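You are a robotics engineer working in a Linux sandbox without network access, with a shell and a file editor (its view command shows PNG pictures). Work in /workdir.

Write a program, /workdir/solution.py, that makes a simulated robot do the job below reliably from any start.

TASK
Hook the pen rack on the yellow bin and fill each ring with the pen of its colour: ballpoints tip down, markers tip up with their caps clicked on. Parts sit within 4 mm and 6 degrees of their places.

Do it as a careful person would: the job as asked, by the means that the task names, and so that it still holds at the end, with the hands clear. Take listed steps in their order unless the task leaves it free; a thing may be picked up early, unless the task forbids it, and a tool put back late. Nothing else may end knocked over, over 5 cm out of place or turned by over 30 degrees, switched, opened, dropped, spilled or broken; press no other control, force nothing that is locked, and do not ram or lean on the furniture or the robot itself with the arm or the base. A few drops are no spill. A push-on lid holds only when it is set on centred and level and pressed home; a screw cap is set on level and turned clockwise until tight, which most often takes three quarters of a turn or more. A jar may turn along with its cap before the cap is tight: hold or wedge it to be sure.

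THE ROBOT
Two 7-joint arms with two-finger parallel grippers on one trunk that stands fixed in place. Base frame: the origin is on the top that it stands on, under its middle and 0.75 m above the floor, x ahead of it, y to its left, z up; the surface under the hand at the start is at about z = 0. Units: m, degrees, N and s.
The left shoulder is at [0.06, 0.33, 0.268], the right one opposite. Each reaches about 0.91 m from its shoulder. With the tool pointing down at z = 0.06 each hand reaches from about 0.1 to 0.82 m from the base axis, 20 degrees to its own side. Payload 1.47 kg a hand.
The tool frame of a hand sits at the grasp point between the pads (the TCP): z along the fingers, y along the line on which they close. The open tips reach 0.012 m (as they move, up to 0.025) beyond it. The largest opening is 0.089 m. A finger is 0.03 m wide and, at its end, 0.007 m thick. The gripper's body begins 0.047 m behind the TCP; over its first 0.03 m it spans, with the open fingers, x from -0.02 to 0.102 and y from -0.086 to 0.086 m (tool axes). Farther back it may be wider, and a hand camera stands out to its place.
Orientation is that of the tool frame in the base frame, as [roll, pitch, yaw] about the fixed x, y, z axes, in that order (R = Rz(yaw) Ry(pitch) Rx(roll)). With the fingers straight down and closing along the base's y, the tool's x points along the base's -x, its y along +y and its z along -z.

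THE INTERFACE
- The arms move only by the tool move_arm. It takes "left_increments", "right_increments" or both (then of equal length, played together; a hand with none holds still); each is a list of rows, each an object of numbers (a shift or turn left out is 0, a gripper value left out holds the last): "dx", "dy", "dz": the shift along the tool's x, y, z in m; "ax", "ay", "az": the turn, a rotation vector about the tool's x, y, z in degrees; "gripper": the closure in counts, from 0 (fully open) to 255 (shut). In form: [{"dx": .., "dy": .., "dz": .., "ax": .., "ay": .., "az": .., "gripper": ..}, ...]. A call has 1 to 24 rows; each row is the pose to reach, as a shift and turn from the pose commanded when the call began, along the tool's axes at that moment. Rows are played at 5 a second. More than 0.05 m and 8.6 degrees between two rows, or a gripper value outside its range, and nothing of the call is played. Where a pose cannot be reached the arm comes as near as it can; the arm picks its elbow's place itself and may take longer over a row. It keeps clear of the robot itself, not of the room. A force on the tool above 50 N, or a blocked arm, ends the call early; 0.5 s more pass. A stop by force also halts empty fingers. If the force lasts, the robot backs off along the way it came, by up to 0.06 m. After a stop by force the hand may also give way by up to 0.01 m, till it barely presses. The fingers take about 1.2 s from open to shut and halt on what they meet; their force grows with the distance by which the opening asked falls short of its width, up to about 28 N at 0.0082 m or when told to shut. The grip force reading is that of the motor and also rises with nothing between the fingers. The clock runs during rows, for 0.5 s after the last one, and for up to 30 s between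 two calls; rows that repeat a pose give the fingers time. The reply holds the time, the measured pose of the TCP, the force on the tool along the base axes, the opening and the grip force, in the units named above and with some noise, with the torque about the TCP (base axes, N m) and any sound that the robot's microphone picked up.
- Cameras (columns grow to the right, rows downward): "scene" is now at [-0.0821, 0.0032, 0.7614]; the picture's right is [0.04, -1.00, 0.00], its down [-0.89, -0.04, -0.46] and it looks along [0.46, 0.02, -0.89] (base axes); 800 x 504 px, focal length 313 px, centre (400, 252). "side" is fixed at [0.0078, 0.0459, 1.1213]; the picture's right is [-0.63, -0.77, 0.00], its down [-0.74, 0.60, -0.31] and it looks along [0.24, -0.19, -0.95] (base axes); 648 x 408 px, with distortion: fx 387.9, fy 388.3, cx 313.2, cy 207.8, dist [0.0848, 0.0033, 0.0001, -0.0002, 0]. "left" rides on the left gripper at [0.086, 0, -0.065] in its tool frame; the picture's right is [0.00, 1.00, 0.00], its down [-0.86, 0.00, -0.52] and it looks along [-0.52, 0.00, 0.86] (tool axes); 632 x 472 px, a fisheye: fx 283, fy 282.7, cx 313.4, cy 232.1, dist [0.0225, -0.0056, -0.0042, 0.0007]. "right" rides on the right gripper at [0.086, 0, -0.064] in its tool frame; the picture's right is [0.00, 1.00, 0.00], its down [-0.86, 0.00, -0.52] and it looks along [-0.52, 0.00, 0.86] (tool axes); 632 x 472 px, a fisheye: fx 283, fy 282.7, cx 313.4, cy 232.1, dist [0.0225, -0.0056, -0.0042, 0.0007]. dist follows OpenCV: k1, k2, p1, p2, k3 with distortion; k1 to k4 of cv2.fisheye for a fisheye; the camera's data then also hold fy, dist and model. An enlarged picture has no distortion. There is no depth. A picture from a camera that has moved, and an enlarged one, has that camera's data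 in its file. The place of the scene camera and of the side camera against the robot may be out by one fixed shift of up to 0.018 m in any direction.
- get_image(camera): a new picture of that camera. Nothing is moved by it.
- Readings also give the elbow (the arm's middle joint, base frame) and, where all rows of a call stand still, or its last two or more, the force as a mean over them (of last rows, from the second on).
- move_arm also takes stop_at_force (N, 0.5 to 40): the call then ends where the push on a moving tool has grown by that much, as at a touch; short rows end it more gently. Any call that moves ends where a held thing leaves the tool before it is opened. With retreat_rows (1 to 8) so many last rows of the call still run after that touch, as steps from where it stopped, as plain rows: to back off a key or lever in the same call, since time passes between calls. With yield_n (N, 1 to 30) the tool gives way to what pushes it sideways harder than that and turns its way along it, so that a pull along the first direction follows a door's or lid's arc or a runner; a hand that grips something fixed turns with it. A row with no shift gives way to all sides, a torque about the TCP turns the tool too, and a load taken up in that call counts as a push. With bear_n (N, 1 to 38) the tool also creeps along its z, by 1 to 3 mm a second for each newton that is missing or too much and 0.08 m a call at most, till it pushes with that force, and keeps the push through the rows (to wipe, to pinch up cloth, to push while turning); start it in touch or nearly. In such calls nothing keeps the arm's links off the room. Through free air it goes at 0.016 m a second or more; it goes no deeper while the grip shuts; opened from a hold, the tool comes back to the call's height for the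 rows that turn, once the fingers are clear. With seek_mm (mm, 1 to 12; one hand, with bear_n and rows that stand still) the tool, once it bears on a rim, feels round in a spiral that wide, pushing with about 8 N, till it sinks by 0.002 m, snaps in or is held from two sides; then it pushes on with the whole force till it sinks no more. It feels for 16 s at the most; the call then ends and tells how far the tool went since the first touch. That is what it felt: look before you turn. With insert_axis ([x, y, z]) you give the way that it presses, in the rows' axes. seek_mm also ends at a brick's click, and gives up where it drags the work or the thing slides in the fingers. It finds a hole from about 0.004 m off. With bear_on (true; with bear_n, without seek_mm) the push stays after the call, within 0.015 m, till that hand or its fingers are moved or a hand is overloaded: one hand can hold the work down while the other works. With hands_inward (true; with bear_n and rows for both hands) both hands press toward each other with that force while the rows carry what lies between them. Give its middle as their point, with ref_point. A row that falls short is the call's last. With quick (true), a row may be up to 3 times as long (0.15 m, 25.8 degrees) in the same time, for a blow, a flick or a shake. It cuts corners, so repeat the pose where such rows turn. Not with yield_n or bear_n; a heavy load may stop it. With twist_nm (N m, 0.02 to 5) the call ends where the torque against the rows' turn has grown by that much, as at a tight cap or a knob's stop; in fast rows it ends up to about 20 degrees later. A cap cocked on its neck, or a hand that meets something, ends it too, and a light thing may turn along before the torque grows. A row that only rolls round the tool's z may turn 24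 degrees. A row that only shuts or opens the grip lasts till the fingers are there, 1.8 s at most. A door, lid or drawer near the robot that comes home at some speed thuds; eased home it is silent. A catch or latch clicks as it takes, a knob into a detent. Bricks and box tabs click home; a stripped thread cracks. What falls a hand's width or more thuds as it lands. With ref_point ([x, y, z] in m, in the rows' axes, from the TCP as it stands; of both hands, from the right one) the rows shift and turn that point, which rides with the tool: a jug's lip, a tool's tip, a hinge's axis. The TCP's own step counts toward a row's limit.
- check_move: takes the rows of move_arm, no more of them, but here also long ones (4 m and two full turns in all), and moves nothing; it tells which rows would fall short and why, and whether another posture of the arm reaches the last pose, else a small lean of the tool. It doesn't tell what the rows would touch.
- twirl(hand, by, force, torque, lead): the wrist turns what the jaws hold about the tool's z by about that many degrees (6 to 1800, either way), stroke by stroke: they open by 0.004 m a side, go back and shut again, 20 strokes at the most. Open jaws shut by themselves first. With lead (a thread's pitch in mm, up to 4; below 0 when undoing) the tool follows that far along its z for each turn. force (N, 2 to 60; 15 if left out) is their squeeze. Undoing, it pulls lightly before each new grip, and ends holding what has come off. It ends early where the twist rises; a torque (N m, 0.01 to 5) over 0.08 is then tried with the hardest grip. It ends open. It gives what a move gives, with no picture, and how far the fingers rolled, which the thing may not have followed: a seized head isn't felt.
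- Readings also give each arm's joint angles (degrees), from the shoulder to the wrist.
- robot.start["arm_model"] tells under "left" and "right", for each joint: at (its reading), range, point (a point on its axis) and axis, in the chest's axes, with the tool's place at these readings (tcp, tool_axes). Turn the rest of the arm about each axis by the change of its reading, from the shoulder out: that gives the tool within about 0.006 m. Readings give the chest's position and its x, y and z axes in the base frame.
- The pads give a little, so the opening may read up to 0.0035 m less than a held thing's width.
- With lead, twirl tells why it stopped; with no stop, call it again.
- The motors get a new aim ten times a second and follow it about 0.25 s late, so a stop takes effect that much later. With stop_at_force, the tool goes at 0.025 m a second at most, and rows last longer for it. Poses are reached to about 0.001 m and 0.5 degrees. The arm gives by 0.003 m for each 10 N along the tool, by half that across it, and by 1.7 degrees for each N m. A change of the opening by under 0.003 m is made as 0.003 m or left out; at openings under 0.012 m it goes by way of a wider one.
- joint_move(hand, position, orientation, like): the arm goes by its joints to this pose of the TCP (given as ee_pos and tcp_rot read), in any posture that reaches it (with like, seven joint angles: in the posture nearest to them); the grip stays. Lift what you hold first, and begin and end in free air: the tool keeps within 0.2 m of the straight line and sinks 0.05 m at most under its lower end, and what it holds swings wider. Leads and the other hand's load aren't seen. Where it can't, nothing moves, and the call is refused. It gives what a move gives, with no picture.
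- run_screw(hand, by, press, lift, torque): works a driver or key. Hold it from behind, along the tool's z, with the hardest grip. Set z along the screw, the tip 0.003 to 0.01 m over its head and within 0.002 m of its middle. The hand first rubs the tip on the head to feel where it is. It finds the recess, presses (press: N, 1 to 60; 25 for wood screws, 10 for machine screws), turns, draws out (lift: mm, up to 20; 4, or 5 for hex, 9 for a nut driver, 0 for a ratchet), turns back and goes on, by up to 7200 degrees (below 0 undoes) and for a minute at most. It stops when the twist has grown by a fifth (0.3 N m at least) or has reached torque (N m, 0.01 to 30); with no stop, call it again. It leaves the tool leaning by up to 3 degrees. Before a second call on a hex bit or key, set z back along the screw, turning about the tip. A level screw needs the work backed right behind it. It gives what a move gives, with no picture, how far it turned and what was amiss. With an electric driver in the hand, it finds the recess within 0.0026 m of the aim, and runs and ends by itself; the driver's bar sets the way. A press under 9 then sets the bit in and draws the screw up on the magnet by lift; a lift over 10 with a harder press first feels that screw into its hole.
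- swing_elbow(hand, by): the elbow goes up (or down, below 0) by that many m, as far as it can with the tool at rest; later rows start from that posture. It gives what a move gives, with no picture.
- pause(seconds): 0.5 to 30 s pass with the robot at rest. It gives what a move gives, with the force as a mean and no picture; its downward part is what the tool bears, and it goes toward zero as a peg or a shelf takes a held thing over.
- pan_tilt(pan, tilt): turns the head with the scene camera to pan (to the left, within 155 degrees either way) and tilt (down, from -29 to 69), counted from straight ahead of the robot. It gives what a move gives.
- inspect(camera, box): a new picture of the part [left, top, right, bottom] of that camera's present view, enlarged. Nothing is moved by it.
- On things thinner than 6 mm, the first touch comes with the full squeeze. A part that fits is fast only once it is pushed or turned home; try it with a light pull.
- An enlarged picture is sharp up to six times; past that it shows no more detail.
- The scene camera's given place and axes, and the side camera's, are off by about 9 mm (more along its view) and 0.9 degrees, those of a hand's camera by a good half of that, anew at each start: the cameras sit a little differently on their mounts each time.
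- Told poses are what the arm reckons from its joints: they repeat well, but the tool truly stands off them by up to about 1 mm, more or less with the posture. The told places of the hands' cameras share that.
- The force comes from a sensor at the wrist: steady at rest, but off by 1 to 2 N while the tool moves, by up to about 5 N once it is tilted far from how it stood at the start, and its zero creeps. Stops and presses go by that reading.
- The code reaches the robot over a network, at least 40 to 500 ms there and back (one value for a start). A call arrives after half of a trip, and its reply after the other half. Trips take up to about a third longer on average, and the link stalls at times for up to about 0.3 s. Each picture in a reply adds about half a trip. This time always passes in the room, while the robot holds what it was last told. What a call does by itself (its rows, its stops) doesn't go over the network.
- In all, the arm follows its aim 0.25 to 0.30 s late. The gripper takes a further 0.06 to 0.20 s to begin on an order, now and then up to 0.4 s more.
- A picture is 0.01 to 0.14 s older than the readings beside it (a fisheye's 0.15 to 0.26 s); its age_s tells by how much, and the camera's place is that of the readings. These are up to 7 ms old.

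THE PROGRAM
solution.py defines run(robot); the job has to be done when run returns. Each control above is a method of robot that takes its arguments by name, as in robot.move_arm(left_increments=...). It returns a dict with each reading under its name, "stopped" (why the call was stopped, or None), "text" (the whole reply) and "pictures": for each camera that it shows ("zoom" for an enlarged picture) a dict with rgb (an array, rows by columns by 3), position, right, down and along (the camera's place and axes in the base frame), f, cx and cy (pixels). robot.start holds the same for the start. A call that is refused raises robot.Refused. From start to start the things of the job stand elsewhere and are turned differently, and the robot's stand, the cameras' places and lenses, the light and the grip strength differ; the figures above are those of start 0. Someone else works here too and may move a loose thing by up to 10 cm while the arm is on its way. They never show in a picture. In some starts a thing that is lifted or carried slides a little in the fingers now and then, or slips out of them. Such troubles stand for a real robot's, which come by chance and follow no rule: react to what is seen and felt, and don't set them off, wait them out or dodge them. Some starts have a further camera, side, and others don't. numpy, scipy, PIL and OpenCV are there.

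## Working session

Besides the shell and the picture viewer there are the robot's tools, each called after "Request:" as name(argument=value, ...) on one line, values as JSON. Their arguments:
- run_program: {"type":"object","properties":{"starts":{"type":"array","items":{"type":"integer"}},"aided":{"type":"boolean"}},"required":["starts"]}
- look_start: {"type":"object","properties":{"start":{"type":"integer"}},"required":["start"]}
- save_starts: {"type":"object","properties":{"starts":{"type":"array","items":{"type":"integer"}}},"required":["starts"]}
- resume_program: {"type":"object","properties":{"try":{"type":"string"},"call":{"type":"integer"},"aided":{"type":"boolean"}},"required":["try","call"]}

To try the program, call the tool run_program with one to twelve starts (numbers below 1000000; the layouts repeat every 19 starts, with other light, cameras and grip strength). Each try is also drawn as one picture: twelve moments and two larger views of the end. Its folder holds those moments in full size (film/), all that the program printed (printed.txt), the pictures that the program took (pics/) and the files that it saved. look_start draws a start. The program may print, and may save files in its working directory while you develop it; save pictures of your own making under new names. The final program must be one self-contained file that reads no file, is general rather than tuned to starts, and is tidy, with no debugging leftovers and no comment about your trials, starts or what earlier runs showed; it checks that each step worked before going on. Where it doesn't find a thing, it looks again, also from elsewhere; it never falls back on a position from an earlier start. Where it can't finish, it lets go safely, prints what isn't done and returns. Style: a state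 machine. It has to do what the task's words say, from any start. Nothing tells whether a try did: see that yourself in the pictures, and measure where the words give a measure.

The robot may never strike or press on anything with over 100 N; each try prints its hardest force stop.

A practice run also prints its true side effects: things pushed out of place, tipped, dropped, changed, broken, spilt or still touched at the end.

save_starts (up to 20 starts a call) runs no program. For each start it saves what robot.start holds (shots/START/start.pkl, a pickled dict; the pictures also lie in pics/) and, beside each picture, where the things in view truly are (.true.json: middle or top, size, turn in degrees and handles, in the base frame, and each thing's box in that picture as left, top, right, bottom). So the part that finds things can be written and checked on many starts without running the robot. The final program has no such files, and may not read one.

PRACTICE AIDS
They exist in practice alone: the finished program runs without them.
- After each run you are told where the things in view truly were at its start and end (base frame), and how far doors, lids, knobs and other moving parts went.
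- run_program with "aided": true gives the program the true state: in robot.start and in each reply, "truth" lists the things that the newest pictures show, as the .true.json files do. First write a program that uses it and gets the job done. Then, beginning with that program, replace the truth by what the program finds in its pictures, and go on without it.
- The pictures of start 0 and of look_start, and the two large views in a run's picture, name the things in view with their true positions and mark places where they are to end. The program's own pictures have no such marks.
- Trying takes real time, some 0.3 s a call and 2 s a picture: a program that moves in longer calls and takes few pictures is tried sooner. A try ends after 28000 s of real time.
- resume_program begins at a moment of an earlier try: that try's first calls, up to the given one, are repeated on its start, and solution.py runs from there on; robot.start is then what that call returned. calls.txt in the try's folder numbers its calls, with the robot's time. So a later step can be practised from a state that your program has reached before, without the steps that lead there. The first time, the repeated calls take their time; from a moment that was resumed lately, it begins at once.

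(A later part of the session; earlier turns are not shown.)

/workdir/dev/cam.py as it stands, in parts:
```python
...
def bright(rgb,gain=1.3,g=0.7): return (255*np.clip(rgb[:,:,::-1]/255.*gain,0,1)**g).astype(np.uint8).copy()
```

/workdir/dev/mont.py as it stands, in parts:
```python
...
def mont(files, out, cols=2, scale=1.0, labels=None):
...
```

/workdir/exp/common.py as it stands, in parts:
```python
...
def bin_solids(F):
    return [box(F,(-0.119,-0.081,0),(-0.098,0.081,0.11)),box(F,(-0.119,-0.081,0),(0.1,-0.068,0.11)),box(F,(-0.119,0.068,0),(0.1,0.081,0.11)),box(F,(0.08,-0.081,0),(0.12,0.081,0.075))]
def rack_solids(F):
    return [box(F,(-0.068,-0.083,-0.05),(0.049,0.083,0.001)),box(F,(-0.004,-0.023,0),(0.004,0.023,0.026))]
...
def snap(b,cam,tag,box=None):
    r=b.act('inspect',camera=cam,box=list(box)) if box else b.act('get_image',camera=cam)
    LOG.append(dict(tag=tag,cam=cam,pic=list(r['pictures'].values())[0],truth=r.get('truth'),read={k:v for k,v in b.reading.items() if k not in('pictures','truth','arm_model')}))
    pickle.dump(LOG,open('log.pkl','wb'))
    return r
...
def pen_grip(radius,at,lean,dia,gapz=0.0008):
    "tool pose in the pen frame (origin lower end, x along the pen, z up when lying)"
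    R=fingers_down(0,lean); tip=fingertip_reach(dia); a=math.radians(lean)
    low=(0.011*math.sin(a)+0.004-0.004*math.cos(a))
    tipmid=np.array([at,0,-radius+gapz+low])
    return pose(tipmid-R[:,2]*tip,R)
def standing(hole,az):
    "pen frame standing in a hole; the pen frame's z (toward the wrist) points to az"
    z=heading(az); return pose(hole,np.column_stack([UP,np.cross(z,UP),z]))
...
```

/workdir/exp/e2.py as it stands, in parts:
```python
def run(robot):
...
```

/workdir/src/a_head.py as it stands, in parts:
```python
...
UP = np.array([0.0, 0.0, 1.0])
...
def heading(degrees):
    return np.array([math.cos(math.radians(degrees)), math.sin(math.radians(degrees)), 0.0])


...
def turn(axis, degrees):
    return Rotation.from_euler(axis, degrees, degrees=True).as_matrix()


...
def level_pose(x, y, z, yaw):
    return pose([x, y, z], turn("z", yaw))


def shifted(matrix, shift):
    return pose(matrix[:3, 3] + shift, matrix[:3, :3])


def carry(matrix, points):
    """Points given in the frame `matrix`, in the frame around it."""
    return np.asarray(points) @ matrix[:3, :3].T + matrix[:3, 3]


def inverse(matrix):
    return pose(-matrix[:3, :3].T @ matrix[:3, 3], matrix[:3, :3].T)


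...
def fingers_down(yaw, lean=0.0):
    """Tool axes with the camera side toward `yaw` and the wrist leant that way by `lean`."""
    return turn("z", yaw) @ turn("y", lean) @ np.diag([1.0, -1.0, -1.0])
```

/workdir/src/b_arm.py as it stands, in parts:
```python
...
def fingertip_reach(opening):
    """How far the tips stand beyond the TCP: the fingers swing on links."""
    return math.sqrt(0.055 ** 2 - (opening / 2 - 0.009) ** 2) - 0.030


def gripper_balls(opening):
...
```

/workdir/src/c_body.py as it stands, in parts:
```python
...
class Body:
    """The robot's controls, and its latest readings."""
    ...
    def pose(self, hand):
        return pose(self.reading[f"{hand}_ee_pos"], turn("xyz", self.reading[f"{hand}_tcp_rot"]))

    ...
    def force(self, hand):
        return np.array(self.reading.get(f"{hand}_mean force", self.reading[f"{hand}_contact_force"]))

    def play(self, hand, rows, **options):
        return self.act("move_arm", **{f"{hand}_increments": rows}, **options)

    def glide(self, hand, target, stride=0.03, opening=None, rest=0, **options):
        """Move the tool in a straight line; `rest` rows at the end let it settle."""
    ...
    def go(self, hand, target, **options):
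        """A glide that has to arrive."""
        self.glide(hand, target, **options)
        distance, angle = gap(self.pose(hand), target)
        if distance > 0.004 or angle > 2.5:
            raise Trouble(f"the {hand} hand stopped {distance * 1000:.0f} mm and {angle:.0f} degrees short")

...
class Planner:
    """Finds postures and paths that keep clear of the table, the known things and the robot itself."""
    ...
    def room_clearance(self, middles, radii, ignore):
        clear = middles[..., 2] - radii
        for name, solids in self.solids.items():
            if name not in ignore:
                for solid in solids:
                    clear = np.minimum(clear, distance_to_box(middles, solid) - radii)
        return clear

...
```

```bash
cd /workdir; cat exp/common.py exp/e1.py exp/e2.py; cat dev/cam.py dev/mont.py dev/ba.py; ls runs shots; ls shots/1 shots/1/pics
```

```text
import pickle
def trace(*a): print(*a)
RING_Z=0.113
def bin_solids(F):
    return [box(F,(-0.119,-0.081,0),(-0.098,0.081,0.11)),box(F,(-0.119,-0.081,0),(0.1,-0.068,0.11)),box(F,(-0.119,0.068,0),(0.1,0.081,0.11)),box(F,(0.08,-0.081,0),(0.12,0.081,0.075))]
def rack_solids(F):
    return [box(F,(-0.068,-0.083,-0.05),(0.049,0.083,0.001)),box(F,(-0.004,-0.023,0),(0.004,0.023,0.026))]
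def truth(reply,name): return [t for t in reply['truth'] if t['name']==name]
LOG=[]
def snap(b,cam,tag,box=None):
    r=b.act('inspect',camera=cam,box=list(box)) if box else b.act('get_image',camera=cam)
    LOG.append(dict(tag=tag,cam=cam,pic=list(r['pictures'].values())[0],truth=r.get('truth'),read={k:v for k,v in b.reading.items() if k not in('pictures','truth','arm_model')}))
    pickle.dump(LOG,open('log.pkl','wb'))
    return r
def short(b,hand,tag):
    r=b.reading; extra=[l for l in r['text'].split('\n') if not any(l.startswith(k) for k in('time','left_','right_','chest','head pan','left joints','right joints'))]
    print(tag,r['time'],r[hand+'_ee_pos'],r[hand+'_tcp_rot'],'F',r[hand+'_contact_force'],r.get(hand+'_mean force'),'w',r[hand+'_gripper_width'],r['stopped'],extra)
def best(P,hand,choices,balls,ignore=()):
    t=time.time(); pl=P.plans(hand,choices,balls,ignore); 
    print('plans',len(pl),[(round(p.cost,2),p.choice) for p in pl[:4]],np.round(np.degrees(pl[0].posture)) if pl else None,round(time.time()-t,2))
    return pl[0]
def err(b,h):
    T=b.pose(h); A=b.aims[h]
    return np.round((T[:3,3]-A[:3,3])*1000,1), np.round(Rotation.from_matrix(T[:3,:3]@A[:3,:3].T).as_rotvec(degrees=True),2)
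def pen_grip(radius,at,lean,dia,gapz=0.0008):
    "tool pose in the pen frame (origin lower end, x along the pen, z up when lying)"
    R=fingers_down(0,lean); tip=fingertip_reach(dia); a=math.radians(lean)
    low=(0.011*math.sin(a)+0.004-0.004*math.cos(a))
    tipmid=np.array([at,0,-radius+gapz+low])
    return pose(tipmid-R[:,2]*tip,R)
def standing(hole,az):
    "pen frame standing in a hole; the pen frame's z (toward the wrist) points to az"
    z=heading(az); return pose(hole,np.column_stack([UP,np.cross(z,UP),z]))
def pen_balls(G,r,L): return np.c_[carry(inverse(G),[(x,0,0) for x in np.linspace(r,L-r,10)]),np.full(10,r)]
def getmodel(robot):
    if 'arm_model' not in robot.start: robot.start['arm_model']=MODEL
MODEL={'left': {'at': [49.95, -18.21, -12.6, 121.01, -4.0, 76.73, -140.94], 'range': [[-175.0, 175.0], [-116.0, 118.0], [-175.0, 175.0], [-3.0, 181.0], [-175.0, 175.0], [-95.0, 178.0], [-175.0, 175.0]], 'point': [[0.06, 0.33, 0.0], [0.06, 0.33, 0.0], [0.0011, 0.4001, 0.2784], [0.0412, 0.3702, 0.2944], [0.3179, 0.154, 0.2915], [0.3179, 0.154, 0.2915], [0.3772, 0.1062, 0.1947]], 'axis': [[0.0, 0.0, -1.0], [0.7655, 0.6435, 0.0], [0.2011, -0.2392, -0.9499], [0.6137, 0.7866, -0.0682], [-0.7579, 0.6112, 0.228], [0.6277, 0.7785, -0.0002], [-0.0011, 0.0012, 1.0]], 'slides': [False, False, False, False, False, False, False], 'tcp': [0.3773, 0.106, 0.0449], 'tool_axes': [[-1.0, -0.0031, -0.0011], [-0.0031, 1.0, -0.0012], [0.0011, -0.0012, -1.0]]}, 'right': {'at': [62.46, -37.87, -25.4, 127.42, -15.28, 87.72, -137.47], 'range': [[-175.0, 175.0], [-116.0, 118.0], [-175.0, 175.0], [-3.0, 181.0], [-175.0, 175.0], [-95.0, 178.0], [-175.0, 175.0]], 'point': [[0.06, -0.33, 0.0], [0.06, -0.33, 0.0], [-0.0232, -0.4895, 0.2313], [0.0141, -0.4667, 0.2604], [0.2823, -0.2484, 0.3217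], [0.2823, -0.2484, 0.3217], [0.3384, -0.1971, 0.2247]], 'axis': [[0.0, 0.0, 1.0], [-0.8867, 0.4624, 0.0], [-0.2838, -0.5443, 0.7894], [-0.6444, 0.718, 0.2633], [0.7364, 0.6754, -0.0393], [-0.6759, 0.737, -0.0001], [0.0003, 0.0002, -1.0]], 'slides': [False, False, False, False, False, False, False], 'tcp': [0.3384, -0.197, 0.0749], 'tool_axes': [[-1.0, 0.0002, -0.0003], [0.0002, 1.0, 0.0002], [0.0003, 0.0002, -1.0]]}}
def run(robot):
    b=Body(robot); P=Planner(b); s=robot.start
    t=truth(s,'pen rack')[0]; RK=level_pose(*t['centre'][:2],0.05,t['yaw'])@pose([0.0095,0,0])
    BN=level_pose(0.381,-0.086,0,-89); P.seen_around=BN[:3,3]
    P.solids={'bin':bin_solids(BN),'rack':rack_solids(RK),'leaflet':[box(level_pose(0.682,-0.213,0,-99),(-0.21,-0.1,0),(0.21,0.1,0.265))]}
    pl=best(P,'right',[[pose([0.06+0.1,-0.33-0.39,0.36],fingers_down(y))] for y in(0,90,180,270)],gripper_balls(0.088)); P.travel('right',pl.posture)
    for c in (60,120,160,190,210,230,0):
        b.play('right',[{'gripper':c}]*2); print(c,b.opening('right'),b.reading['time'])
    h='left'
    grips=[pose([0,0,0.031],fingers_down(y)) for y in(90,-90)]
    pl=best(P,h,[[shifted(RK@g,UP*0.1),RK@g] for g in grips],gripper_balls(0.03),('rack',)); P.travel(h,pl.posture); G=grips[pl.choice]
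    b.go(h,RK@G,opening=0.03,stop_at_force=8); short(b,h,'down'); b.set_opening(h,0); short(b,h,'shut')
    b.rise(h,0.15); short(b,h,'lifted'); del P.solids['rack']
    P.loads[h]=np.c_[carry(inverse(G),[(u,v,-0.025) for u in(-0.045,-0.01,0.025) for v in(-0.06,-0.02,0.02,0.06)]),np.full(12,0.035)]
    SEAT=BN@pose([-0.0545,0,0.113])
    pl=best(P,h,[[SEAT@pose([0.008,0,0.085])@G,SEAT@G]],gripper_balls(0.008)); P.travel(h,pl.posture)
    b.go(h,SEAT@pose([0.008,0,0.06])@G,rest=2); short(b,h,'over'); snap(b,h,'over',(100,20,530,450))
    b.glide(h,SEAT@pose([0.008,0,0.012])@G,stop_at_force=5,stride=0.005,rest=2); short(b,h,'lowered');  snap(b,h,'lowered',(100,20,530,450))
    for du in (0.004,0.002,0.0,-0.002,-0.004):
        b.glide(h,SEAT@pose([du,0,0.012])@G,rest=3); short(b,h,f'back {du}')
    r=snap(b,h,'back',(100,20,530,450)); print(truth(r,'parts bin'),truth(r,'pen rack'))
    T=b.pose(h)@pose([0,0,0]); b.glide(h,shifted(T,heading(-89)*0.0007),rest=1)
    b.glide(h,shifted(b.pose(h),-UP*0.018),stop_at_force=5,stride=0.003,rest=2); short(b,h,'seated')
    b.set_opening(h,0.02); P.loads[h]=NO_LOAD; b.rise(h,0.08,rest=2); r=snap(b,h,'after',(150,20,480,350)); print(truth(r,'parts bin'),truth(r,'pen rack'))
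    snap(b,'scene','after',(400,130,560,280))
def run(robot):
    print('model' , 'arm_model' in robot.start, list(robot.start.keys())[:8])
    getmodel(robot)
    b=Body(robot); P=Planner(b); s=robot.start
    BN=level_pose(0.381,-0.083,0,-89); P.seen_around=BN[:3,3]; RK=level_pose(0.38,-0.018,0.114,-89)@pose([0.0095,0,0])
    P.solids={'bin':bin_solids(BN),'rack':rack_solids(RK),'leaflet':[box(level_pose(0.682,-0.213,0,-99),(-0.21,-0.1,0),(0.21,0.1,0.265))]}
    h='left'
    PEN=level_pose(0.251,0.098,0.0085,-76)@pose([-0.068,0,0]); G=pen_grip(0.0085,0.075,10,0.017); T=PEN@G
    pl=best(P,h,[[shifted(T,UP*0.13),T]],gripper_balls(0.032)); P.travel(h,pl.posture); print(err(b,h))
    b.go(h,shifted(T,UP*0.02),opening=0.032,rest=2); print(err(b,h))
    b.glide(h,shifted(T,UP*-0.008),stop_at_force=3,stride=0.002,rest=2); short(b,h,'touch'); print('tip z',b.pose(h)[2,3]-T[2,3]+0.0008)
    b.go(h,T,rest=2); print(err(b,h)); short(b,h,'at grasp')
    b.set_opening(h,0); short(b,h,'shut'); print(err(b,h)); snap(b,h,'grasp',(130,60,500,430)); TG=b.pose(h)
    b.rise(h,0.13); P.loads[h]=pen_balls(G,0.009,0.144)
    hole=carry(RK,[-0.030,-0.0525,0]); print(hole, carry(RK,[-0.030,0.0525,0]))
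    azs=list(range(60,130,15))
    pl=best(P,h,[[standing(hole+UP*0.05,a)@G,standing(hole+UP*0.002,a)@G] for a in azs],P.carried(h)); P.travel(h,pl.posture); az=azs[pl.choice]; print(az,err(b,h))
    b.go(h,standing(hole+UP*0.008,az)@G,rest=2); print(err(b,h)); r=snap(b,h,'over',(130,60,500,430)); print(truth(r,'permanent marker'))
    r=snap(b,'scene','over',(400,100,530,230)); print(truth(r,'permanent marker'))
    for off in [(0,0),(0.0015,0),(0.003,0),(-0.003,0),(0,0.0015),(0,0.003),(0,-0.003),(0,0)]:
        o=hole+heading(az)*off[0]+heading(az+90)*off[1]
        b.go(h,standing(o+UP*0.006,az)@G,rest=2); e=err(b,h); f0=b.force(h)
        b.glide(h,standing(o-UP*0.033,az)@G,stop_at_force=4,stride=0.003,rest=2)
        d=(b.pose(h)@inverse(G))[:3,3]-hole
        print(off,e,'depth',np.round(d*1000,1),'F',np.round(b.force(h)-f0,1),bool(b.reading['stopped']),b.reading['time'],[(t['name'],t['centre'],t.get('tilt')) for t in b.reading['truth'] if t['name'] in('permanent marker','pen rack','parts bin')])
        b.glide(h,shifted(b.aims[h],UP*(0.006-d[2])))
    b.glide(h,standing(hole-UP*0.05,az)@G,stop_at_force=4,stride=0.003,rest=2); print('bottom',np.round(((b.pose(h)@inverse(G))[:3,3]-hole)*1000,1))
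    b.rise(h,0.002); b.set_opening(h,0.024); b.glide(h,shifted(b.aims[h],heading(az)*0.06),rest=2); r=snap(b,h,'after',(130,60,500,430));print(truth(r,'permanent marker'))
    b.glide(h,shifted(b.aims[h],heading(az)*0.06-UP*0.04),rest=2); r=snap(b,h,'after2',(130,60,500,430))
import numpy as np, cv2, pickle
def proj(p,X):
    X=np.asarray(X,float); R=np.array([p['right'],p['down'],p['along']]); c=(X-p['position'])@R.T
    x,y,z=c[...,0],c[...,1],c[...,2]
    if p.get('model')=='fisheye':
        r=np.hypot(x,y)+1e-12; th=np.arctan2(r,z); k=p['dist']; t2=th*th
        d=th*(1+t2*(k[0]+t2*(k[1]+t2*(k[2]+t2*k[3]))))
        return np.stack([p['f']*d*x/r+p['cx'],p['fy']*d*y/r+p['cy']],-1)
    z=np.maximum(z,1e-4)
    return np.stack([p['f']*x/z+p['cx'],p['f']*y/z+p['cy']],-1)
def ray(p,uv):
    uv=np.asarray(uv,float); x=(uv[...,0]-p['cx'])/p['f']; y=(uv[...,1]-p['cy'])/p.get('fy',p['f'])
    if p.get('model')=='fisheye':
        d=np.hypot(x,y)+1e-12; th=d.copy(); k=p['dist']
        for _ in range(8):
            t2=th*th; th=d/(1+t2*(k[0]+t2*(k[1]+t2*(k[2]+t2*k[3]))))
        c=np.stack([np.sin(th)*x/d,np.sin(th)*y/d,np.cos(th)],-1)
    else:
        c=np.stack([x,y,np.ones_like(x)],-1); c/=np.linalg.norm(c,axis=-1,keepdims=True)
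    return c@np.array([p['right'],p['down'],p['along']])
def onz(p,uv,z):
    d=ray(p,uv); return p['position']+d*((z-p['position'][2])/d[...,2])[...,None]
def rect(p,o,ex,ey,w,h,res,gain=1.0,grid=0.01):
    "plane through o; image x along ex, image y along ey"
    u=(np.arange(w)-w/2)*res; v=(np.arange(h)-h/2)*res
    X=np.asarray(o)+u[None,:,None]*np.asarray(ex)+v[:,None,None]*np.asarray(ey)
    m=proj(p,X).astype(np.float32); im=cv2.remap(p['rgb'],m[...,0],m[...,1],cv2.INTER_CUBIC)[:,:,::-1]
    im=(255*np.clip(im/255.*gain,0,1)**0.7).astype(np.uint8).copy()
    if grid:
        n=int(max(w,h)*res/2/grid)+1
        for i in range(-n,n+1):
            for j in range(-n,n+1):
                cv2.circle(im,(int(round(w/2+i*grid/res)),int(round(h/2+j*grid/res))),2 if (i%5==0 and j%5==0) else 1,(0,255,0) if i or j else (0,0,255),-1)
    return im
def bright(rgb,gain=1.3,g=0.7): return (255*np.clip(rgb[:,:,::-1]/255.*gain,0,1)**g).astype(np.uint8).copy()
import sys, cv2, numpy as np
def mont(files, out, cols=2, scale=1.0, labels=None):
    ims=[cv2.imread(f) if isinstance(f,str) else f for f in files]
    ims=[cv2.resize(i,None,fx=scale,fy=scale,interpolation=cv2.INTER_AREA if scale<1 else cv2.INTER_CUBIC) for i in ims]
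    h=max(i.shape[0] for i in ims); w=max(i.shape[1] for i in ims)
    rows=(len(ims)+cols-1)//cols
    M=np.zeros((rows*h,cols*w,3),np.uint8)
    for k,i in enumerate(ims):
        r,c=divmod(k,cols)
        M[r*h:r*h+i.shape[0],c*w:c*w+i.shape[1]]=i
        lab=labels[k] if labels else (files[k].split('/')[-1] if isinstance(files[k],str) else '')
        cv2.putText(M,str(lab),(c*w+4,r*h+16),cv2.FONT_HERSHEY_SIMPLEX,0.5,(0,255,255),1)
    cv2.imwrite(out,M)
if __name__=='__main__':
    mont(sys.argv[4:],sys.argv[1],int(sys.argv[2]),float(sys.argv[3]))
import sys; sys.path.insert(0,'dev')
from cam import *
from scipy.spatial.transform import Rotation as Rot
from scipy.optimize import least_squares
from scipy.ndimage import gaussian_filter1d
def fix(p,m,half=0.0):
    q=dict(p); R=np.array([p['right'],p['down'],p['along']]).T
    R=Rot.from_matrix(R).as_matrix()
    q['position']=p['position']+R@m[:3]; R=R@Rot.from_rotvec(m[3:6]).as_matrix()
    q['right'],q['down'],q['along']=R.T; q['cx']=p['cx']+half; q['cy']=p['cy']+half
    return q
def samp(p,X):
    m=proj(p,X).astype(np.float32); sh=m.shape[:-1]; m=m.reshape(-1,sh[-1],2)
    return cv2.remap(np.sqrt(p['rgb'].astype(np.float32)),m[...,0],m[...,1],cv2.INTER_LINEAR).reshape(*sh,3)
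def rings(g):
    return np.array([[u,v] for u in(-g[0],g[0]) for v in np.array([-1.5,-.5,.5,1.5])*g[1]])
def toW(ps,P):
    c,s=np.cos(ps[3]),np.sin(ps[3]); return np.stack([ps[0]+c*P[...,0]-s*P[...,1],ps[1]+s*P[...,0]+c*P[...,1],ps[2]+0*P[...,0]],-1)
def edges(p,ps,g,rng):
    out=[]
    t=np.arange(-rng,rng+1e-9,0.0001); a=np.linspace(0,2*np.pi,48,endpoint=False); n=np.c_[np.cos(a),np.sin(a)]
    for k,c in enumerate(rings(g)):
      for kind in (0,1):
        r=g[2+(k>=4)+2*kind]
        P=c+n[:,None,:]*(r+t)[None,:,None]; X=toW(ps,P); col=samp(p,X)
        d=np.linalg.norm(gaussian_filter1d(col,3,axis=1,order=1),axis=-1); i=d.argmax(1)
        ok=(i>1)&(i<len(t)-2)&(d.max(1)>0.08)
        uv=proj(p,X[np.arange(48),i]); ok&=(uv>3).all(1)&(uv[:,0]<p['rgb'].shape[1]-3)&(uv[:,1]<p['rgb'].shape[0]-3)
        out+= [(k,kind,*w) for w in uv[ok]]
    return np.array(out)
def solve(pics,ps,m,g,free_g=True,rngs=(0.003,0.002,0.001,0.0008),fixz=None,verbose=True):
    for rng in rngs:
        E=[edges(fix(p,m),ps,g,rng) for p in pics]
        def res(x,split=False):
            ps_,m_,g_=x[:4],x[4:10],x[10:]; o=[]
            for p,e in zip(pics,E):
                q=fix(p,m_); k=e[:,0].astype(int); kind=e[:,1].astype(int)
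                X=onz(q,e[:,2:],ps_[2]+kind*g_[6]); C=toW(ps_,rings(g_))[k]
                o.append((np.linalg.norm((X-C)[:,:2],axis=1)-g_[2+(k>=4)+2*kind])/0.0003)
            if split: return o
            o.append(m_[:3]/0.005); o.append(m_[3:]/0.01); o.append((g_-g)/(0.003 if free_g else 1e-6))
            o.append([(g_[1]-0.035)/1e-6])
            if fixz: o.append([(ps_[2]-fixz)/1e-5])
            return np.concatenate(o)
        r=least_squares(res,np.r_[ps,m,g],loss='soft_l1',x_scale=0.001); ps,m,g=r.x[:4],r.x[4:10],r.x[10:]
    if verbose:
        print('pose',np.round(ps[:3],4),np.degrees(ps[3]),'mount mm',np.round(m[:3]*1000,2),'deg',np.round(np.degrees(m[3:]),2),'geom',np.round(g*1000,2))
        print([ (len(o),round(float(np.median(abs(o))*0.3),3)) for o in res(r.x,True)])
    return ps,m,g
def coarse(p,ps,g,m):
    best=None; a=np.linspace(0,2*np.pi,16,endpoint=False); n=np.c_[np.cos(a),np.sin(a)]
    C=rings(g); q=fix(p,m)
    for dx in np.arange(-.012,.0121,.001):
        for dy in np.arange(-.012,.0121,.001):
            P=np.concatenate([C[:,None]+n*np.array([.007]*4+[.004]*4)[:,None,None],C[:,None]+n*np.array([.012]*4+[.009]*4)[:,None,None]],1)
            c=samp(q,toW(ps+[dx,dy,0,0],P)).max(-1); s=c[:,16:].mean()-c[:,:16].mean()
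            if best is None or s>best[0]: best=(s,dx,dy)
    return ps+[best[1],best[2],0,0]
if __name__=='__main__':
    L=pickle.load(open('runs/006_start1/log.pkl','rb'))
    pics=[l['pics'][-1] for l in L[:5]]
    a=np.radians(98); ps=np.array([0.487+0.012*np.cos(a),0.139+0.012*np.sin(a),0.054,a]); g=np.array([.03,.035,.0157,.0128,.009,.0058,0.]); m=np.zeros(6)
    cs=[coarse(p,ps,g,m) for p in pics]; print(np.round(cs,4))
    obs=[proj(p,toW(c,rings(g))) for p,c in zip(pics,cs)]
    r=least_squares(lambda x:np.concatenate([(proj(fix(p,x[4:]),toW(x[:4],rings(g)))-o).ravel()/3 for p,o in zip(pics,obs)]+[x[4:7]/.005,x[7:]/.01]),np.r_[ps,m],x_scale=.001)
    ps,m,g=solve(pics,r.x[:4],r.x[4:],g)
    pickle.dump((ps,m,g),open('dev/cal006.pkl','wb'))
    for p in pics:
        solve([p],ps,m,g,free_g=False,rngs=(0.001,),fixz=ps[2])
    ex=np.array([np.cos(ps[3]),np.sin(ps[3]),0]); ey=np.array([ex[1],-ex[0],0])
    cv2.imwrite('dev/m.png',np.hstack([rect(fix(p,m),ps[:3],ex,ey,640,720,0.00025,1.5) for p in pics[:3]]))
runs:
002_start1
003_start18
004_start1
005_start1
006_start1
007_start1
008_start1

shots:
0
1
10
11
12
13
14
15
16
17
18
2
3
4
5
6
7
8
9
shots/1:
pics
start.pkl

shots/1/pics:
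000_left.json
000_left.png
000_left.true.json
000_right.json
000_right.png
000_right.true.json
000_scene.json
000_scene.png
000_scene.true.json
000_side.json
000_side.png
000_side.true.json
```

View /workdir/shots/1/pics/000_scene.png

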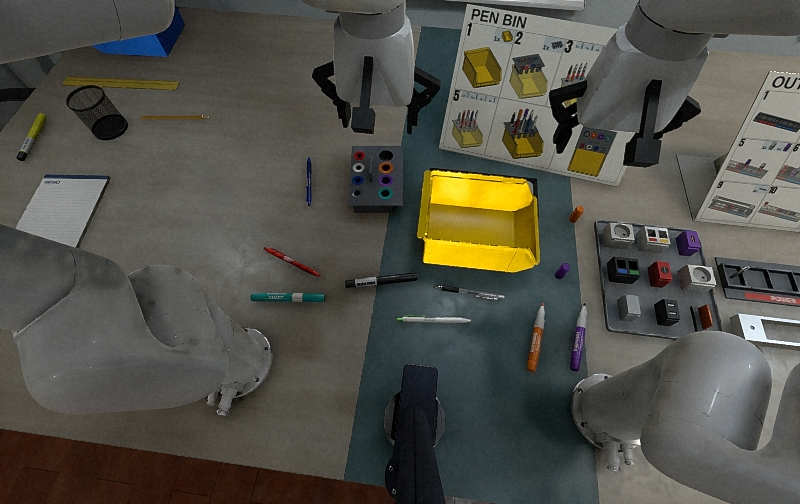

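```bash
cd /workdir; cat shots/1/pics/000_scene.true.json | head -c 5000; cat runs/008_start1/printed.txt | tail -20
```

```text
{"time_s": 0.0, "things": [{"name": "pen rack", "centre": [0.487, 0.139, 0.038], "size": [0.117, 0.166, 0.076], "yaw": 98.0, "tilt": 0, "foot_top_z": [0.0, 0.076], "box": [348, 146, 403, 213]}, {"name": "permanent marker", "centre": [0.251, 0.098, 0.009], "size": [0.017, 0.017, 0.136], "yaw": 14.0, "tilt": 90, "foot_top_z": [0.0, 0.018], "box": [345, 275, 397, 288]}, {"name": "chart marker", "centre": [0.178, -0.211, 0.008], "size": [0.017, 0.017, 0.136], "yaw": 169.0, "tilt": 90, "foot_top_z": [0.0, 0.017], "box": [527, 303, 545, 372]}, {"name": "chart marker", "centre": [0.189, -0.29, 0.008], "size": [0.017, 0.017, 0.136], "yaw": 167.0, "tilt": 90, "foot_top_z": [0.0, 0.017], "box": [570, 303, 587, 371]}, {"name": "chart marker", "centre": [0.191, 0.273, 0.009], "size": [0.017, 0.017, 0.136], "yaw": -83.0, "tilt": 90, "foot_top_z": [0.0, 0.018], "box": [250, 293, 303, 302]}, {"name": "ballpoint pen", "centre": [0.27, 0.278, 0.005], "size": [0.01, 0.013, 0.13], "yaw": 161.0, "tilt": 90, "foot_top_z": [0.0, 0.01], "box": [267, 248, 321, 277]}, {"name": "ballpoint pen", "centre": [0.186, -0.023, 0.005], "size": [0.01, 0.013, 0.13], "yaw": -173.0, "tilt": 90, "foot_top_z": [0.0, 0.01], "box": [403, 315, 471, 324]}, {"name": "ballpoint pen", "centre": [0.486, 0.3, 0.005], "size": [0.01, 0.013, 0.13], "yaw": -76.0, "tilt": 90, "foot_top_z": [0.0, 0.01], "box": [306, 157, 312, 202]}, {"name": "ballpoint pen", "centre": [0.25, -0.075, 0.005], "size": [0.01, 0.013, 0.13], "yaw": -1.0, "tilt": 90, "foot_top_z": [0.0, 0.01], "box": [433, 285, 499, 300]}, {"name": "marker cap", "centre": [0.455, -0.3, 0.021], "size": [0.018, 0.018, 0.042], "yaw": -125.0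, "tilt": 0, "foot_top_z": [0.0, 0.042], "box": [569, 206, 584, 223]}, {"name": "marker cap", "centre": [0.313, -0.261, 0.021], "size": [0.018, 0.018, 0.042], "yaw": -43.0, "tilt": 0, "foot_top_z": [0.0, 0.042], "box": [554, 263, 570, 279]}, {"name": "parts bin", "centre": [0.381, -0.086, 0.055], "size": [0.238, 0.162, 0.11], "yaw": -89.0, "tilt": 0, "foot_top_z": [0.0, 0.11], "box": [417, 170, 540, 272]}, {"name": "marker cap", "centre": [0.264, 0.045, 0.01], "size": [0.018, 0.021, 0.042], "yaw": 14.0, "tilt": 90, "foot_top_z": [0.0, 0.021], "box": [396, 273, 418, 283]}, {"name": "clear pen button", "centre": [0.249, -0.145, 0.005], "moves": "slides", "axis": [0.04, 1.0, 0.0], "now": -0.0, "shut_open": [0.0, 0.005]}, {"name": "jack carrier", "centre": [0.33, -0.38, 0.023], "size": [0.045, 0.042, 0.036], "yaw": -90.0, "tilt": 0, "foot_top_z": [0.005, 0.042], "box": [607, 257, 641, 284]}, {"name": "marker cap", "centre": [0.198, 0.219, 0.009], "size": [0.018, 0.018, 0.042], "yaw": -83.0, "tilt": 90, "foot_top_z": [0.0, 0.018], "box": [302, 293, 325, 302]}]}model True ['stopped', 'text', 'time', 'left_ee_pos', 'left_tcp_rot', 'left_contact_force', 'left_moment', 'left_gripper_width']
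plans 0 [] None 0.0
Traceback (most recent call last):
  File "solution.py", line 477, in run
    pl=best(P,h,[[shifted(T,UP*0.13),T]],gripper_balls(0.032)); P.travel(h,pl.posture); print(err(b,h))
  File "solution.py", line 452, in best
    return pl[0]
           ~~^^^
IndexError: list index out of range
```

```bash
cd /workdir; cat src/a_head.py src/b_arm.py src/c_body.py exp/common.py > dev/libx.py; cat > dev/t1.py <<'E'
import sys; sys.path.insert(0,'dev')
from libx import *
s=pickle.load(open('shots/1/start.pkl','rb'))
class R: start=s
b=Body(R); P=Planner(b)
BN=level_pose(0.381,-0.083,0,-89); P.seen_around=BN[:3,3]; RK=level_pose(0.38,-0.018,0.114,-89)@pose([0.0095,0,0])
P.solids={'bin':bin_solids(BN),'rack':rack_solids(RK)}
for lean in (0,10,20,-10):
  PEN=level_pose(0.251,0.098,0.0085,-76)@pose([-0.068,0,0]); G=pen_grip(0.0085,0.075,lean,0.017); T=PEN@G
  tb=gripper_balls(0.032); m=carry(T,tb[:,:3]); c=P.room_clearance(m,tb[:,3],())
  print(lean,np.round(T[:3,3],4),c.min(),tb[c.argmin()])
print(fingertip_reach(0.017),fingertip_reach(0.032),fingertip_reach(0.0095))
E
python dev/t1.py
```

```text
0 [0.2527 0.0912 0.0258] -0.003314280851593042 [ 0.092  0.    -0.078  0.025]
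10 [0.2537 0.087  0.0274] -0.007023202056818105 [ 0.092  0.    -0.078  0.025]
20 [0.2548 0.0829 0.0283] -0.013741097913368389 [ 0.    -0.023 -0.11   0.037]
-10 [0.2516 0.0954 0.0236] -0.0007878965365322507 [-0.009      -0.0195      0.01705273  0.006     ]
0.02499772722576816 0.024552726787943423 0.024835549600601255
```

```bash
cd /workdir; python - <<'E'
s=open('exp/common.py').read()
old=s[s.index('def pen_grip'):s.index('def standing')]
new='''def pen_grip(radius,at,lean,dia,gapz=0.001,roll=0,wide=0.03):
    "tool pose in the pen frame (origin lower end, x along the pen, z up when lying)"
    R=turn("x",roll)@fingers_down(0,lean); tip=fingertip_reach(dia); a=math.radians(lean)
    low=(0.011*abs(math.sin(a))+0.004-0.004*math.cos(a))+(wide/2+0.007)*abs(math.sin(math.radians(roll)))
    depth=(radius-gapz-low)/abs(R[2,2])
    return pose(np.array([at,0,0])+R[:,2]*(depth-tip),R)
'''
open('exp/common.py','w').write(s.replace(old,new))
s=open('exp/e2.py').read()
s=s.replace("G=pen_grip(0.0085,0.075,10,0.017)","G=pen_grip(0.0085,0.072,0,0.017,roll=ROLL,gapz=0.0018)").replace("def run(robot):","ROLL=4\ndef run(robot):")
open('exp/e2.py','w').write(s)
E
cat src/a_head.py src/b_arm.py src/c_body.py exp/common.py > dev/libx.py; cat > dev/t1.py <<'E'
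import sys; sys.path.insert(0,'dev')
from libx import *
s=pickle.load(open('shots/1/start.pkl','rb'))
class R: start=s
b=Body(R); P=Planner(b)
BN=level_pose(0.381,-0.083,0,-89); P.seen_around=BN[:3,3]; RK=level_pose(0.38,-0.018,0.114,-89)@pose([0.0095,0,0])
P.solids={'bin':bin_solids(BN),'rack':rack_solids(RK)}
for roll in (-4,0,4):
  PEN=level_pose(0.251,0.098,0.0085,-76)@pose([-0.068,0,0]); G=pen_grip(0.0085,0.072,0,0.017,roll=roll,gapz=0.0018); T=PEN@G
  tb=gripper_balls(0.032); m=carry(T,tb[:,:3]); c=P.room_clearance(m,tb[:,3],())
  print(roll,np.round(T[:3,3],4),c.min(),tb[c.argmin()])
E
python dev/t1.py
```

```text
-4 [0.2533 0.0945 0.0283] -0.0092881015223319 [ 0.092  0.    -0.078  0.025]
0 [0.252  0.0941 0.0268] -0.0026394276885614507 [ 0.092  0.    -0.078  0.025]
4 [0.2506 0.0938 0.0283] 0.003900038000432834 [-0.009       0.0195      0.01705273  0.006     ]
```

```bash
cd /workdir; cat src/a_head.py src/b_arm.py src/c_body.py exp/common.py exp/e2.py > solution.py
```

```text
(no output)
```

Request:
resume_program(try="runs/007_start1", call=30, aided=true)

```text
start 1: the program ran to its end; ended at 104 s after 43 calls; force stops 0; side effects: black marker/cap was dropped, not set down; picture: runs/009_start1/film.png
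truly, at the start (base frame, m): pen rack middle [0.487, 0.139, 0.038], turned 98.0 degrees; permanent marker middle [0.251, 0.098, 0.009], turned 14.0 degrees; chart marker middle [0.178, -0.211, 0.008], turned 169.0 degrees; chart marker middle [0.189, -0.29, 0.008], turned 167.0 degrees; chart marker middle [0.191, 0.273, 0.009], turned -83.0 degrees; ballpoint pen middle [0.27, 0.278, 0.005], turned 161.0 degrees; ballpoint pen middle [0.186, -0.023, 0.005], turned -173.0 degrees; ballpoint pen middle [0.486, 0.3, 0.005], turned -76.0 degrees; ballpoint pen middle [0.25, -0.075, 0.005], turned -1.0 degrees; marker cap middle [0.455, -0.3, 0.021], turned -125.0 degrees; marker cap middle [0.313, -0.261, 0.021], turned -43.0 degrees; parts bin middle [0.381, -0.086, 0.055], turned -89.0 degrees; marker cap middle [0.264, 0.045, 0.01], turned 14.0 degrees; clear pen button middle [0.249, -0.145, 0.005], slid to -0.0 (shut 0.0, open 0.005); jack carrier middle [0.33, -0.38, 0.023], turned -90.0 degrees; marker cap middle [0.198, 0.219, 0.009], turned -83.0 degrees
truly, at the end (base frame, m): pen rack middle [0.38, -0.018, 0.106], turned -89.0 degrees; permanent marker middle [0.265, 0.101, 0.009], turned -68.0 degrees; chart marker middle [0.178, -0.211, 0.008], turned 169.0 degrees; chart marker middle [0.189, -0.29, 0.008], turned 167.0 degrees; chart marker middle [0.191, 0.273, 0.009], turned -83.0 degrees; ballpoint pen middle [0.27, 0.278, 0.005], turned 161.0 degrees; ballpoint pen middle [0.186, -0.023, 0.005], turned -173.0 degrees; ballpoint pen middle [0.486, 0.3, 0.005], turned -76.0 degrees; ballpoint pen middle [0.25, -0.075, 0.005], turned -1.0 degrees; marker cap middle [0.455, -0.3, 0.021], turned -125.0 degrees; marker cap middle [0.313, -0.261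, 0.021], turned -43.0 degrees; marker cap middle [0.315, 0.123, 0.008], turned -68.0 degrees; blue pen button middle [0.418, 0.282, 0.005], slid to -0.0 (shut 0.0, open 0.005); parts bin middle [0.381, -0.083, 0.055], turned -89.0 degrees; marker cap middle [0.198, 0.219, 0.009], turned -83.0 degrees; white pen button middle [0.177, 0.047, 0.005], slid to -0.0 (shut 0.0, open 0.005)
truly, parts that move: clear pen button slides from 0 (shut) to 5 (open) mm: -0 at the start, -0 to -0 on the way, -0 at the end; cable box lid turns from 0 (shut) to 105 (open) degrees: -0 at the start, -0 to -0 on the way, -0 at the end; blue pen button slides from 0 (shut) to 5 (open) mm: -0 at the start, -0 to -0 on the way, -0 at the end; white pen button slides from 0 (shut) to 5 (open) mm: -0 at the start, -0 to -0 on the way, -0 at the end
.1, -0.2]), array([-0. ,  0. , -0.2]))
[{'name': 'permanent marker', 'centre': [0.327, 0.002, 0.191], 'size': [0.017, 0.017, 0.136], 'yaw': -27.0, 'tilt': 1, 'foot_top_z': [0.123, 0.259]}]
[{'name': 'permanent marker', 'centre': [0.327, 0.002, 0.191], 'size': [0.017, 0.017, 0.136], 'yaw': -27.0, 'tilt': 1, 'foot_top_z': [0.123, 0.259]}]
(0, 0) (array([-0.1,  0. , -0.2]), array([ 0. , -0. , -0.1])) depth [ 0.4  0.  -1. ] F [ 0.2 -0.1  1.5] True 69.2 [('pen rack', [0.38, -0.018, 0.106], 0), ('permanent marker', [0.328, 0.001, 0.182], 1), ('parts bin', [0.381, -0.083, 0.055], 0)]
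(0.0015, 0) (array([-0.6, -0.4, -0.5]), array([-0. ,  0. , -0.1])) depth [  0.2   1.  -33.2] F [-0.2  0.1  0.2] False 75.0 [('pen rack', [0.38, -0.018, 0.106], 0), ('permanent marker', [0.328, 0.003, 0.15], 1), ('parts bin', [0.381, -0.083, 0.055], 0)]
(0.003, 0) (array([-0.2, -0.5, -0.7]), array([-0. , -0. , -0.1])) depth [ 1.   2.2 -0.9] F [ 0.3 -0.1  1.2] True 78.8 [('pen rack', [0.38, -0.018, 0.106], 0), ('permanent marker', [0.328, 0.004, 0.182], 1), ('parts bin', [0.381, -0.083, 0.055], 0)]
(-0.003, 0) (array([ 0.5,  0.5, -0.5]), array([ 0. ,  0. , -0.1])) depth [-1.2 -2.1 -1.1] F [-0.2 -0.2  1.1] True 82.3 [('pen rack', [0.38, -0.018, 0.106], 0), ('permanent marker', [0.326, -0.001, 0.182], 1), ('parts bin', [0.381, -0.083, 0.055], 0)]
(0, 0.0015) (array([-0.3, -0.3, -0.5]), array([ 0. , -0. , -0.1])) depth [-1.9  0.1 -1.1] F [-0.2 -0.3  1.3] True 85.8 [('pen rack', [0.38, -0.018, 0.106], 0), ('permanent marker', [0.325, 0.002, 0.182], 1), ('parts bin', [0.381, -0.083, 0.055], 0)]
(0, 0.003) (array([ 0.6,  1.2, -0.3]), array([-0. , -0. , -0.2])) depth [-2.   2.4 -1. ] F [ 0.1 -0.5  1. ] True 89.4 [('pen rack', [0.38, -0.018, 0.106], 0), ('permanent marker', [0.325, 0.004, 0.182], 1), ('parts bin', [0.381, -0.083, 0.055], 0)]
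(0, -0.003) (array([-0.6, -0.3, -0.5]), array([ 0. , -0. , -0.1])) depth [ 2.3 -1.7 -1. ] F [0.1 0.3 0.9] True 93.0 [('pen rack', [0.38, -0.018, 0.106], 0), ('permanent marker', [0.33, 0.0, 0.182], 1), ('parts bin', [0.381, -0.083, 0.055], 0)]
(0, 0) (array([-0. , -0.7, -0.6]), array([-0. ,  0. , -0.2])) depth [-0.1  0.1 -1.2] F [ 0.4 -0.   1.4] True 96.6 [('pen rack', [0.38, -0.018, 0.106], 0), ('permanent marker', [0.327, 0.002, 0.182], 1), ('parts bin', [0.381, -0.083, 0.055], 0)]
bottom [-0.2  0.1 -1.2]
[{'name': 'permanent marker', 'centre': [0.355, 0.049, 0.146], 'size': [0.017, 0.017, 0.136], 'yaw': -19.0, 'tilt': 64, 'foot_top_z': [0.106, 0.186]}]
```

```bash
cd /workdir; head -c 3500 runs/009_start1/printed.txt; python - <<'E'
import pickle,sys; sys.path.insert(0,'dev')
from cam import *; from mont import mont
L=pickle.load(open('runs/009_start1/log.pkl','rb'))
print([l['tag'] for l in L])
mont([bright(l['pic']['rgb']) for l in L[:2]],'dev/m.png',2,1.0,[l['tag'] for l in L])
E
```

```text
model True ['stopped', 'text', 'time', 'left_ee_pos', 'left_tcp_rot', 'left_contact_force', 'left_moment', 'left_gripper_width']
plans 1 [(np.float64(0.87), 0)] [ 54. -29.  -0. 157.  -5.  51. -20.] 0.02
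swing left [-1. -0.  1.  0.  1. -0. -1.] 50.4
(array([0.3, 0.3, 0.1]), array([-0.29, -0.07,  0.1 ]))
(array([ 0.2,  0.3, -0.2]), array([ 0.22, -0.05,  0.1 ]))
touch 55.6 [0.251, 0.0936, 0.0266] [-175.9, 0.2, -75.9] F [0.1, 0.2, 0.4] None w 0.0323 stopped in row 14 (left hand): the force on the tool changed by as much as was asked; the commanded pose now lies on the row's line, as far along as the tool got ["stopped in row 14 (left hand): the force on the tool changed by as much as was asked; the commanded pose now lies on the row's line, as far along as the tool got"]
tip z -0.0008714764409983228
(array([-0.8, -0.3, -0.7]), array([ 0.22, -0.05,  0.1 ]))
at grasp 56.8 [0.2498, 0.0935, 0.0276] [-175.9, 0.2, -75.9] F [0.0, 0.1, -0.1] [0.07, 0.15, -0.09] w 0.0323 None []
shut 58.4 [0.2499, 0.0936, 0.0286] [-175.9, 0.2, -75.9] F [0.1, 0.1, -0.2] [0.11, 0.09, -0.16] w 0.0168 None []
(array([-0.7, -0.2,  0.3]), array([ 0.22, -0.05,  0.1 ]))
[0.32715022 0.00158063 0.114     ] [0.43213423 0.00341313 0.114     ]
plans 4 [(np.float64(0.72), 0), (np.float64(0.98), 1), (np.float64(1.76), 2), (np.float64(6.19), 3)] [ -48.   21.   63.  138.   69.   82. -144.] 0.04
swing left [ 2.  0. -2.  0. -0.  0.  0.] 62.5
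swing left [ 1. -1. -1.  0.  0.  1. -0.] 64.7
60 (array([-0. ,  0.4,  0.2]), array([0., 0., 0.]))
(array([-0.4, -0.1, -0.2]), array([-0. ,  0. , -0.2]))
[{'name': 'permanent marker', 'centre': [0.327, 0.002, 0.191], 'size': [0.017, 0.017, 0.136], 'yaw': -27.0, 'tilt': 1, 'foot_top_z': [0.123, 0.259]}]
[{'name': 'permanent marker', 'centre': [0.327, 0.002, 0.191], 'size': [0.017, 0.017, 0.136], 'yaw': -27.0, 'tilt': 1, 'foot_top_z': [0.123, 0.259]}]
(0, 0) (array([-0.1,  0. , -0.2]), array([ 0. , -0. , -0.1])) depth [ 0.4  0.  -1. ] F [ 0.2 -0.1  1.5] True 69.2 [('pen rack', [0.38, -0.018, 0.106], 0), ('permanent marker', [0.328, 0.001, 0.182], 1), ('parts bin', [0.381, -0.083, 0.055], 0)]
(0.0015, 0) (array([-0.6, -0.4, -0.5]), array([-0. ,  0. , -0.1])) depth [  0.2   1.  -33.2] F [-0.2  0.1  0.2] False 75.0 [('pen rack', [0.38, -0.018, 0.106], 0), ('permanent marker', [0.328, 0.003, 0.15], 1), ('parts bin', [0.381, -0.083, 0.055], 0)]
(0.003, 0) (array([-0.2, -0.5, -0.7]), array([-0. , -0. , -0.1])) depth [ 1.   2.2 -0.9] F [ 0.3 -0.1  1.2] True 78.8 [('pen rack', [0.38, -0.018, 0.106], 0), ('permanent marker', [0.328, 0.004, 0.182], 1), ('parts bin', [0.381, -0.083, 0.055], 0)]
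(-0.003, 0) (array([ 0.5,  0.5, -0.5]), array([ 0. ,  0. , -0.1])) depth [-1.2 -2.1 -1.1] F [-0.2 -0.2  1.1] True 82.3 [('pen rack', [0.38, -0.018, 0.106], 0), ('permanent marker', [0.326, -0.001, 0.182], 1), ('parts bin', [0.381, -0.083, 0.055], 0)]
(0, 0.0015) (array([-0.3, -0.3, -0.5]), array([ 0. , -0. , -0.1])) depth [-1.9  0.1 -1.1] F [-0.2 -0.3  1.3] True 85.8 [('pen rack', [0.38, -0.018, 0.106], 0), ('permanent marker', [0.325, 0.002, 0.182], 1), ('parts bin', [0.381, -0.083, 0.055], 0)]
(0, 0.003) (array([ 0.6,  1.2, -0.3]), array([-0. , -0. , -0.2])) depth [-2.   2.4 -1. ] F [ 0.1 -0.5  1. ] True 89.4 [('pen rack', [0.38, -0.018, 0.106], 0), ('permanent marker', [0.325, 0.004, 0.182], 1), ('parts bin', [0.381, -0.083, 0.055], 0)]
(0, -0.003) (array([-0.6, -0.3, -0.5]), array([ 0. , -0. , -0.1])) depth [ 2.3 -1.7 -1. ] F [0.1 0.3 0.9] True 93.0 [('pen rack', [0.['grasp', 'over', 'over', 'after', 'after2']
```

View /workdir/dev/m.png

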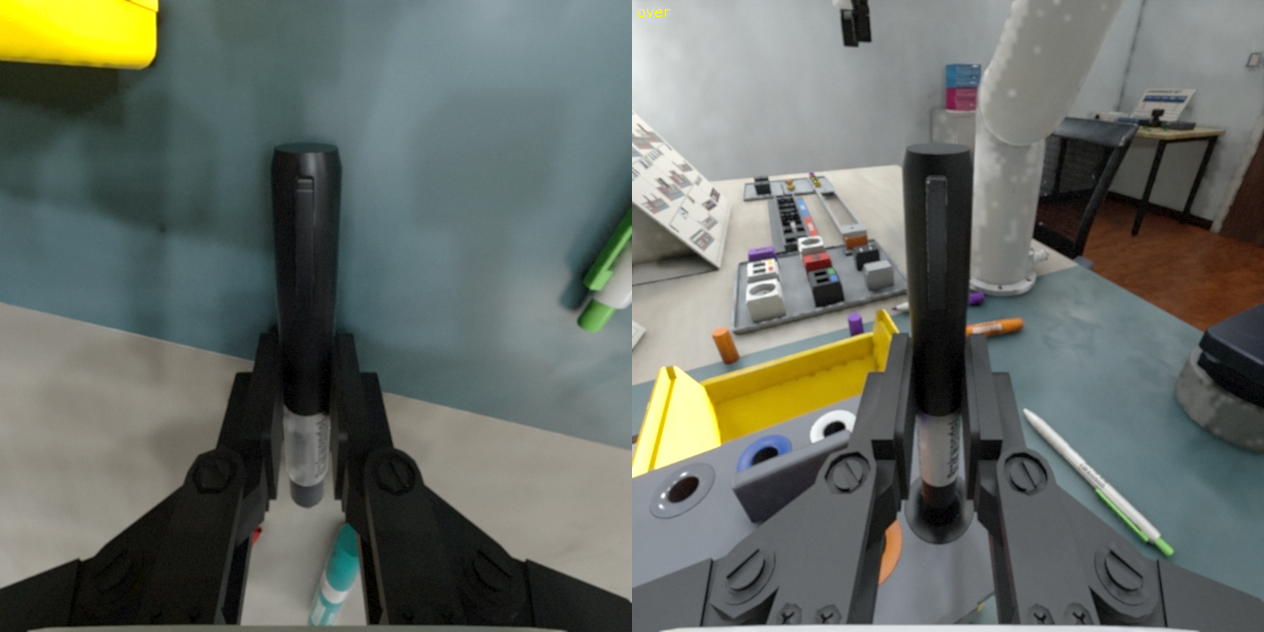

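```bash
cd /workdir; cut -c1-150 runs/009_start1/calls.txt | sed -n 28,60p; ls -la --time-style=full-iso runs/009_start1 solution.py | head -20
```

```text
28 48.0 s move_arm
29 48.1 s inspect
30 48.2 s inspect
31 50.4 s joint_move
32 52.3 s move_arm
33 55.6 s move_arm
34 56.8 s move_arm
35 58.4 s move_arm
36 58.5 s inspect
37 60.1 s move_arm
38 62.5 s joint_move
39 64.7 s joint_move
40 66.2 s move_arm
41 66.2 s inspect
42 66.3 s inspect
43 67.6 s move_arm
44 69.2 s move_arm
45 70.0 s move_arm
46 71.2 s move_arm
47 75.0 s move_arm
48 76.1 s move_arm
49 77.3 s move_arm
50 78.8 s move_arm
51 79.6 s move_arm
52 80.8 s move_arm
53 82.3 s move_arm
54 83.2 s move_arm
55 84.4 s move_arm
56 85.8 s move_arm
57 86.7 s move_arm
58 87.9 s move_arm
59 89.4 s move_arm
60 90.2 s move_arm
-rw-r--r-- 1 agent agent 27977 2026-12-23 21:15:27.655368149 +0000 solution.py

runs/009_start1:
total 7336
drwxr-xr-x  4 agent agent    4096 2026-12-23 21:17:15.210427448 +0000 .
drwxr-xr-x 10 agent agent    4096 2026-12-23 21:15:43.382431371 +0000 ..
-rw-r--r--  1 agent agent    1382 1970-01-01 00:00:00.000000000 +0000 calls.txt
drwxr-xr-x  2 agent agent    4096 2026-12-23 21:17:15.190427449 +0000 film
-rw-r--r--  1 agent agent 1429517 1970-01-01 00:00:00.000000000 +0000 film.png
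-rw-r--r--  1 agent agent 6024832 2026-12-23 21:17:05.553593576 +0000 log.pkl
drwxr-xr-x  2 agent agent    4096 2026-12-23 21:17:05.537505809 +0000 pics
-rw-r--r--  1 agent agent    4031 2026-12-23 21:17:02.061454676 +0000 printed.txt
-rw-r--r--  1 agent agent   27977 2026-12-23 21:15:43.390405999 +0000 solution.py
```

```bash
cd /workdir; cat > exp/e3.py <<'E'
def run(robot):
    b=Body(robot); P=Planner(b); s=robot.start
    BN=level_pose(0.381,-0.083,0,-89); P.seen_around=BN[:3,3]; RK=level_pose(0.38,-0.018,0.114,-89)@pose([0.0095,0,0])
    h='left'; az=60
    G=pen_grip(0.0085,0.072,0,0.017,roll=4,gapz=0.0018)
    hole=carry(RK,[-0.030,-0.0525,0])+[0.0002,0.001,0]
    def rep(tag):
        d=(b.pose(h)@inverse(G))[:3,3]-hole
        print(tag,'d',np.round(d*1000,1),'F',b.force(h),b.reading['time'],[(t['name'][:4],t['centre'],t.get('yaw'),t.get('tilt')) for t in b.reading['truth'] if t['name'] in('permanent marker','pen rack','parts bin')])
    for off,bear,seek in [((0.002,0),3,4),((0,0.002),3,4),((-0.002,-0.002),3,4),((0.0,-0.0015),6,3),((0.003,0.002),2,5)]:
        o=hole+heading(az)*off[0]+heading(az+90)*off[1]
        b.go(h,standing(o+UP*0.004,az)@G,rest=2)
        b.glide(h,standing(o-UP*0.01,az)@G,stop_at_force=2,stride=0.002); rep(f'touch {off}')
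        r=b.play(h,[{}]*2,bear_n=bear,seek_mm=seek,insert_axis=[-1,0,0]); rep('seek'); print('   ',r['stopped'],'|',[l for l in r['text'].split('\n') if not any(l.startswith(k) for k in('time','left','right','chest','head pan'))])
        b.aims[h]=b.pose(h); d=(b.pose(h)@inverse(G))[:3,3]-hole
        b.glide(h,shifted(b.aims[h],UP*(0.006-d[2])),rest=2); rep('out')
    snap(b,h,'over',(230,250,400,420))
E
cat src/a_head.py src/b_arm.py src/c_body.py exp/common.py exp/e3.py > solution.py
```

```text
(no output)
```

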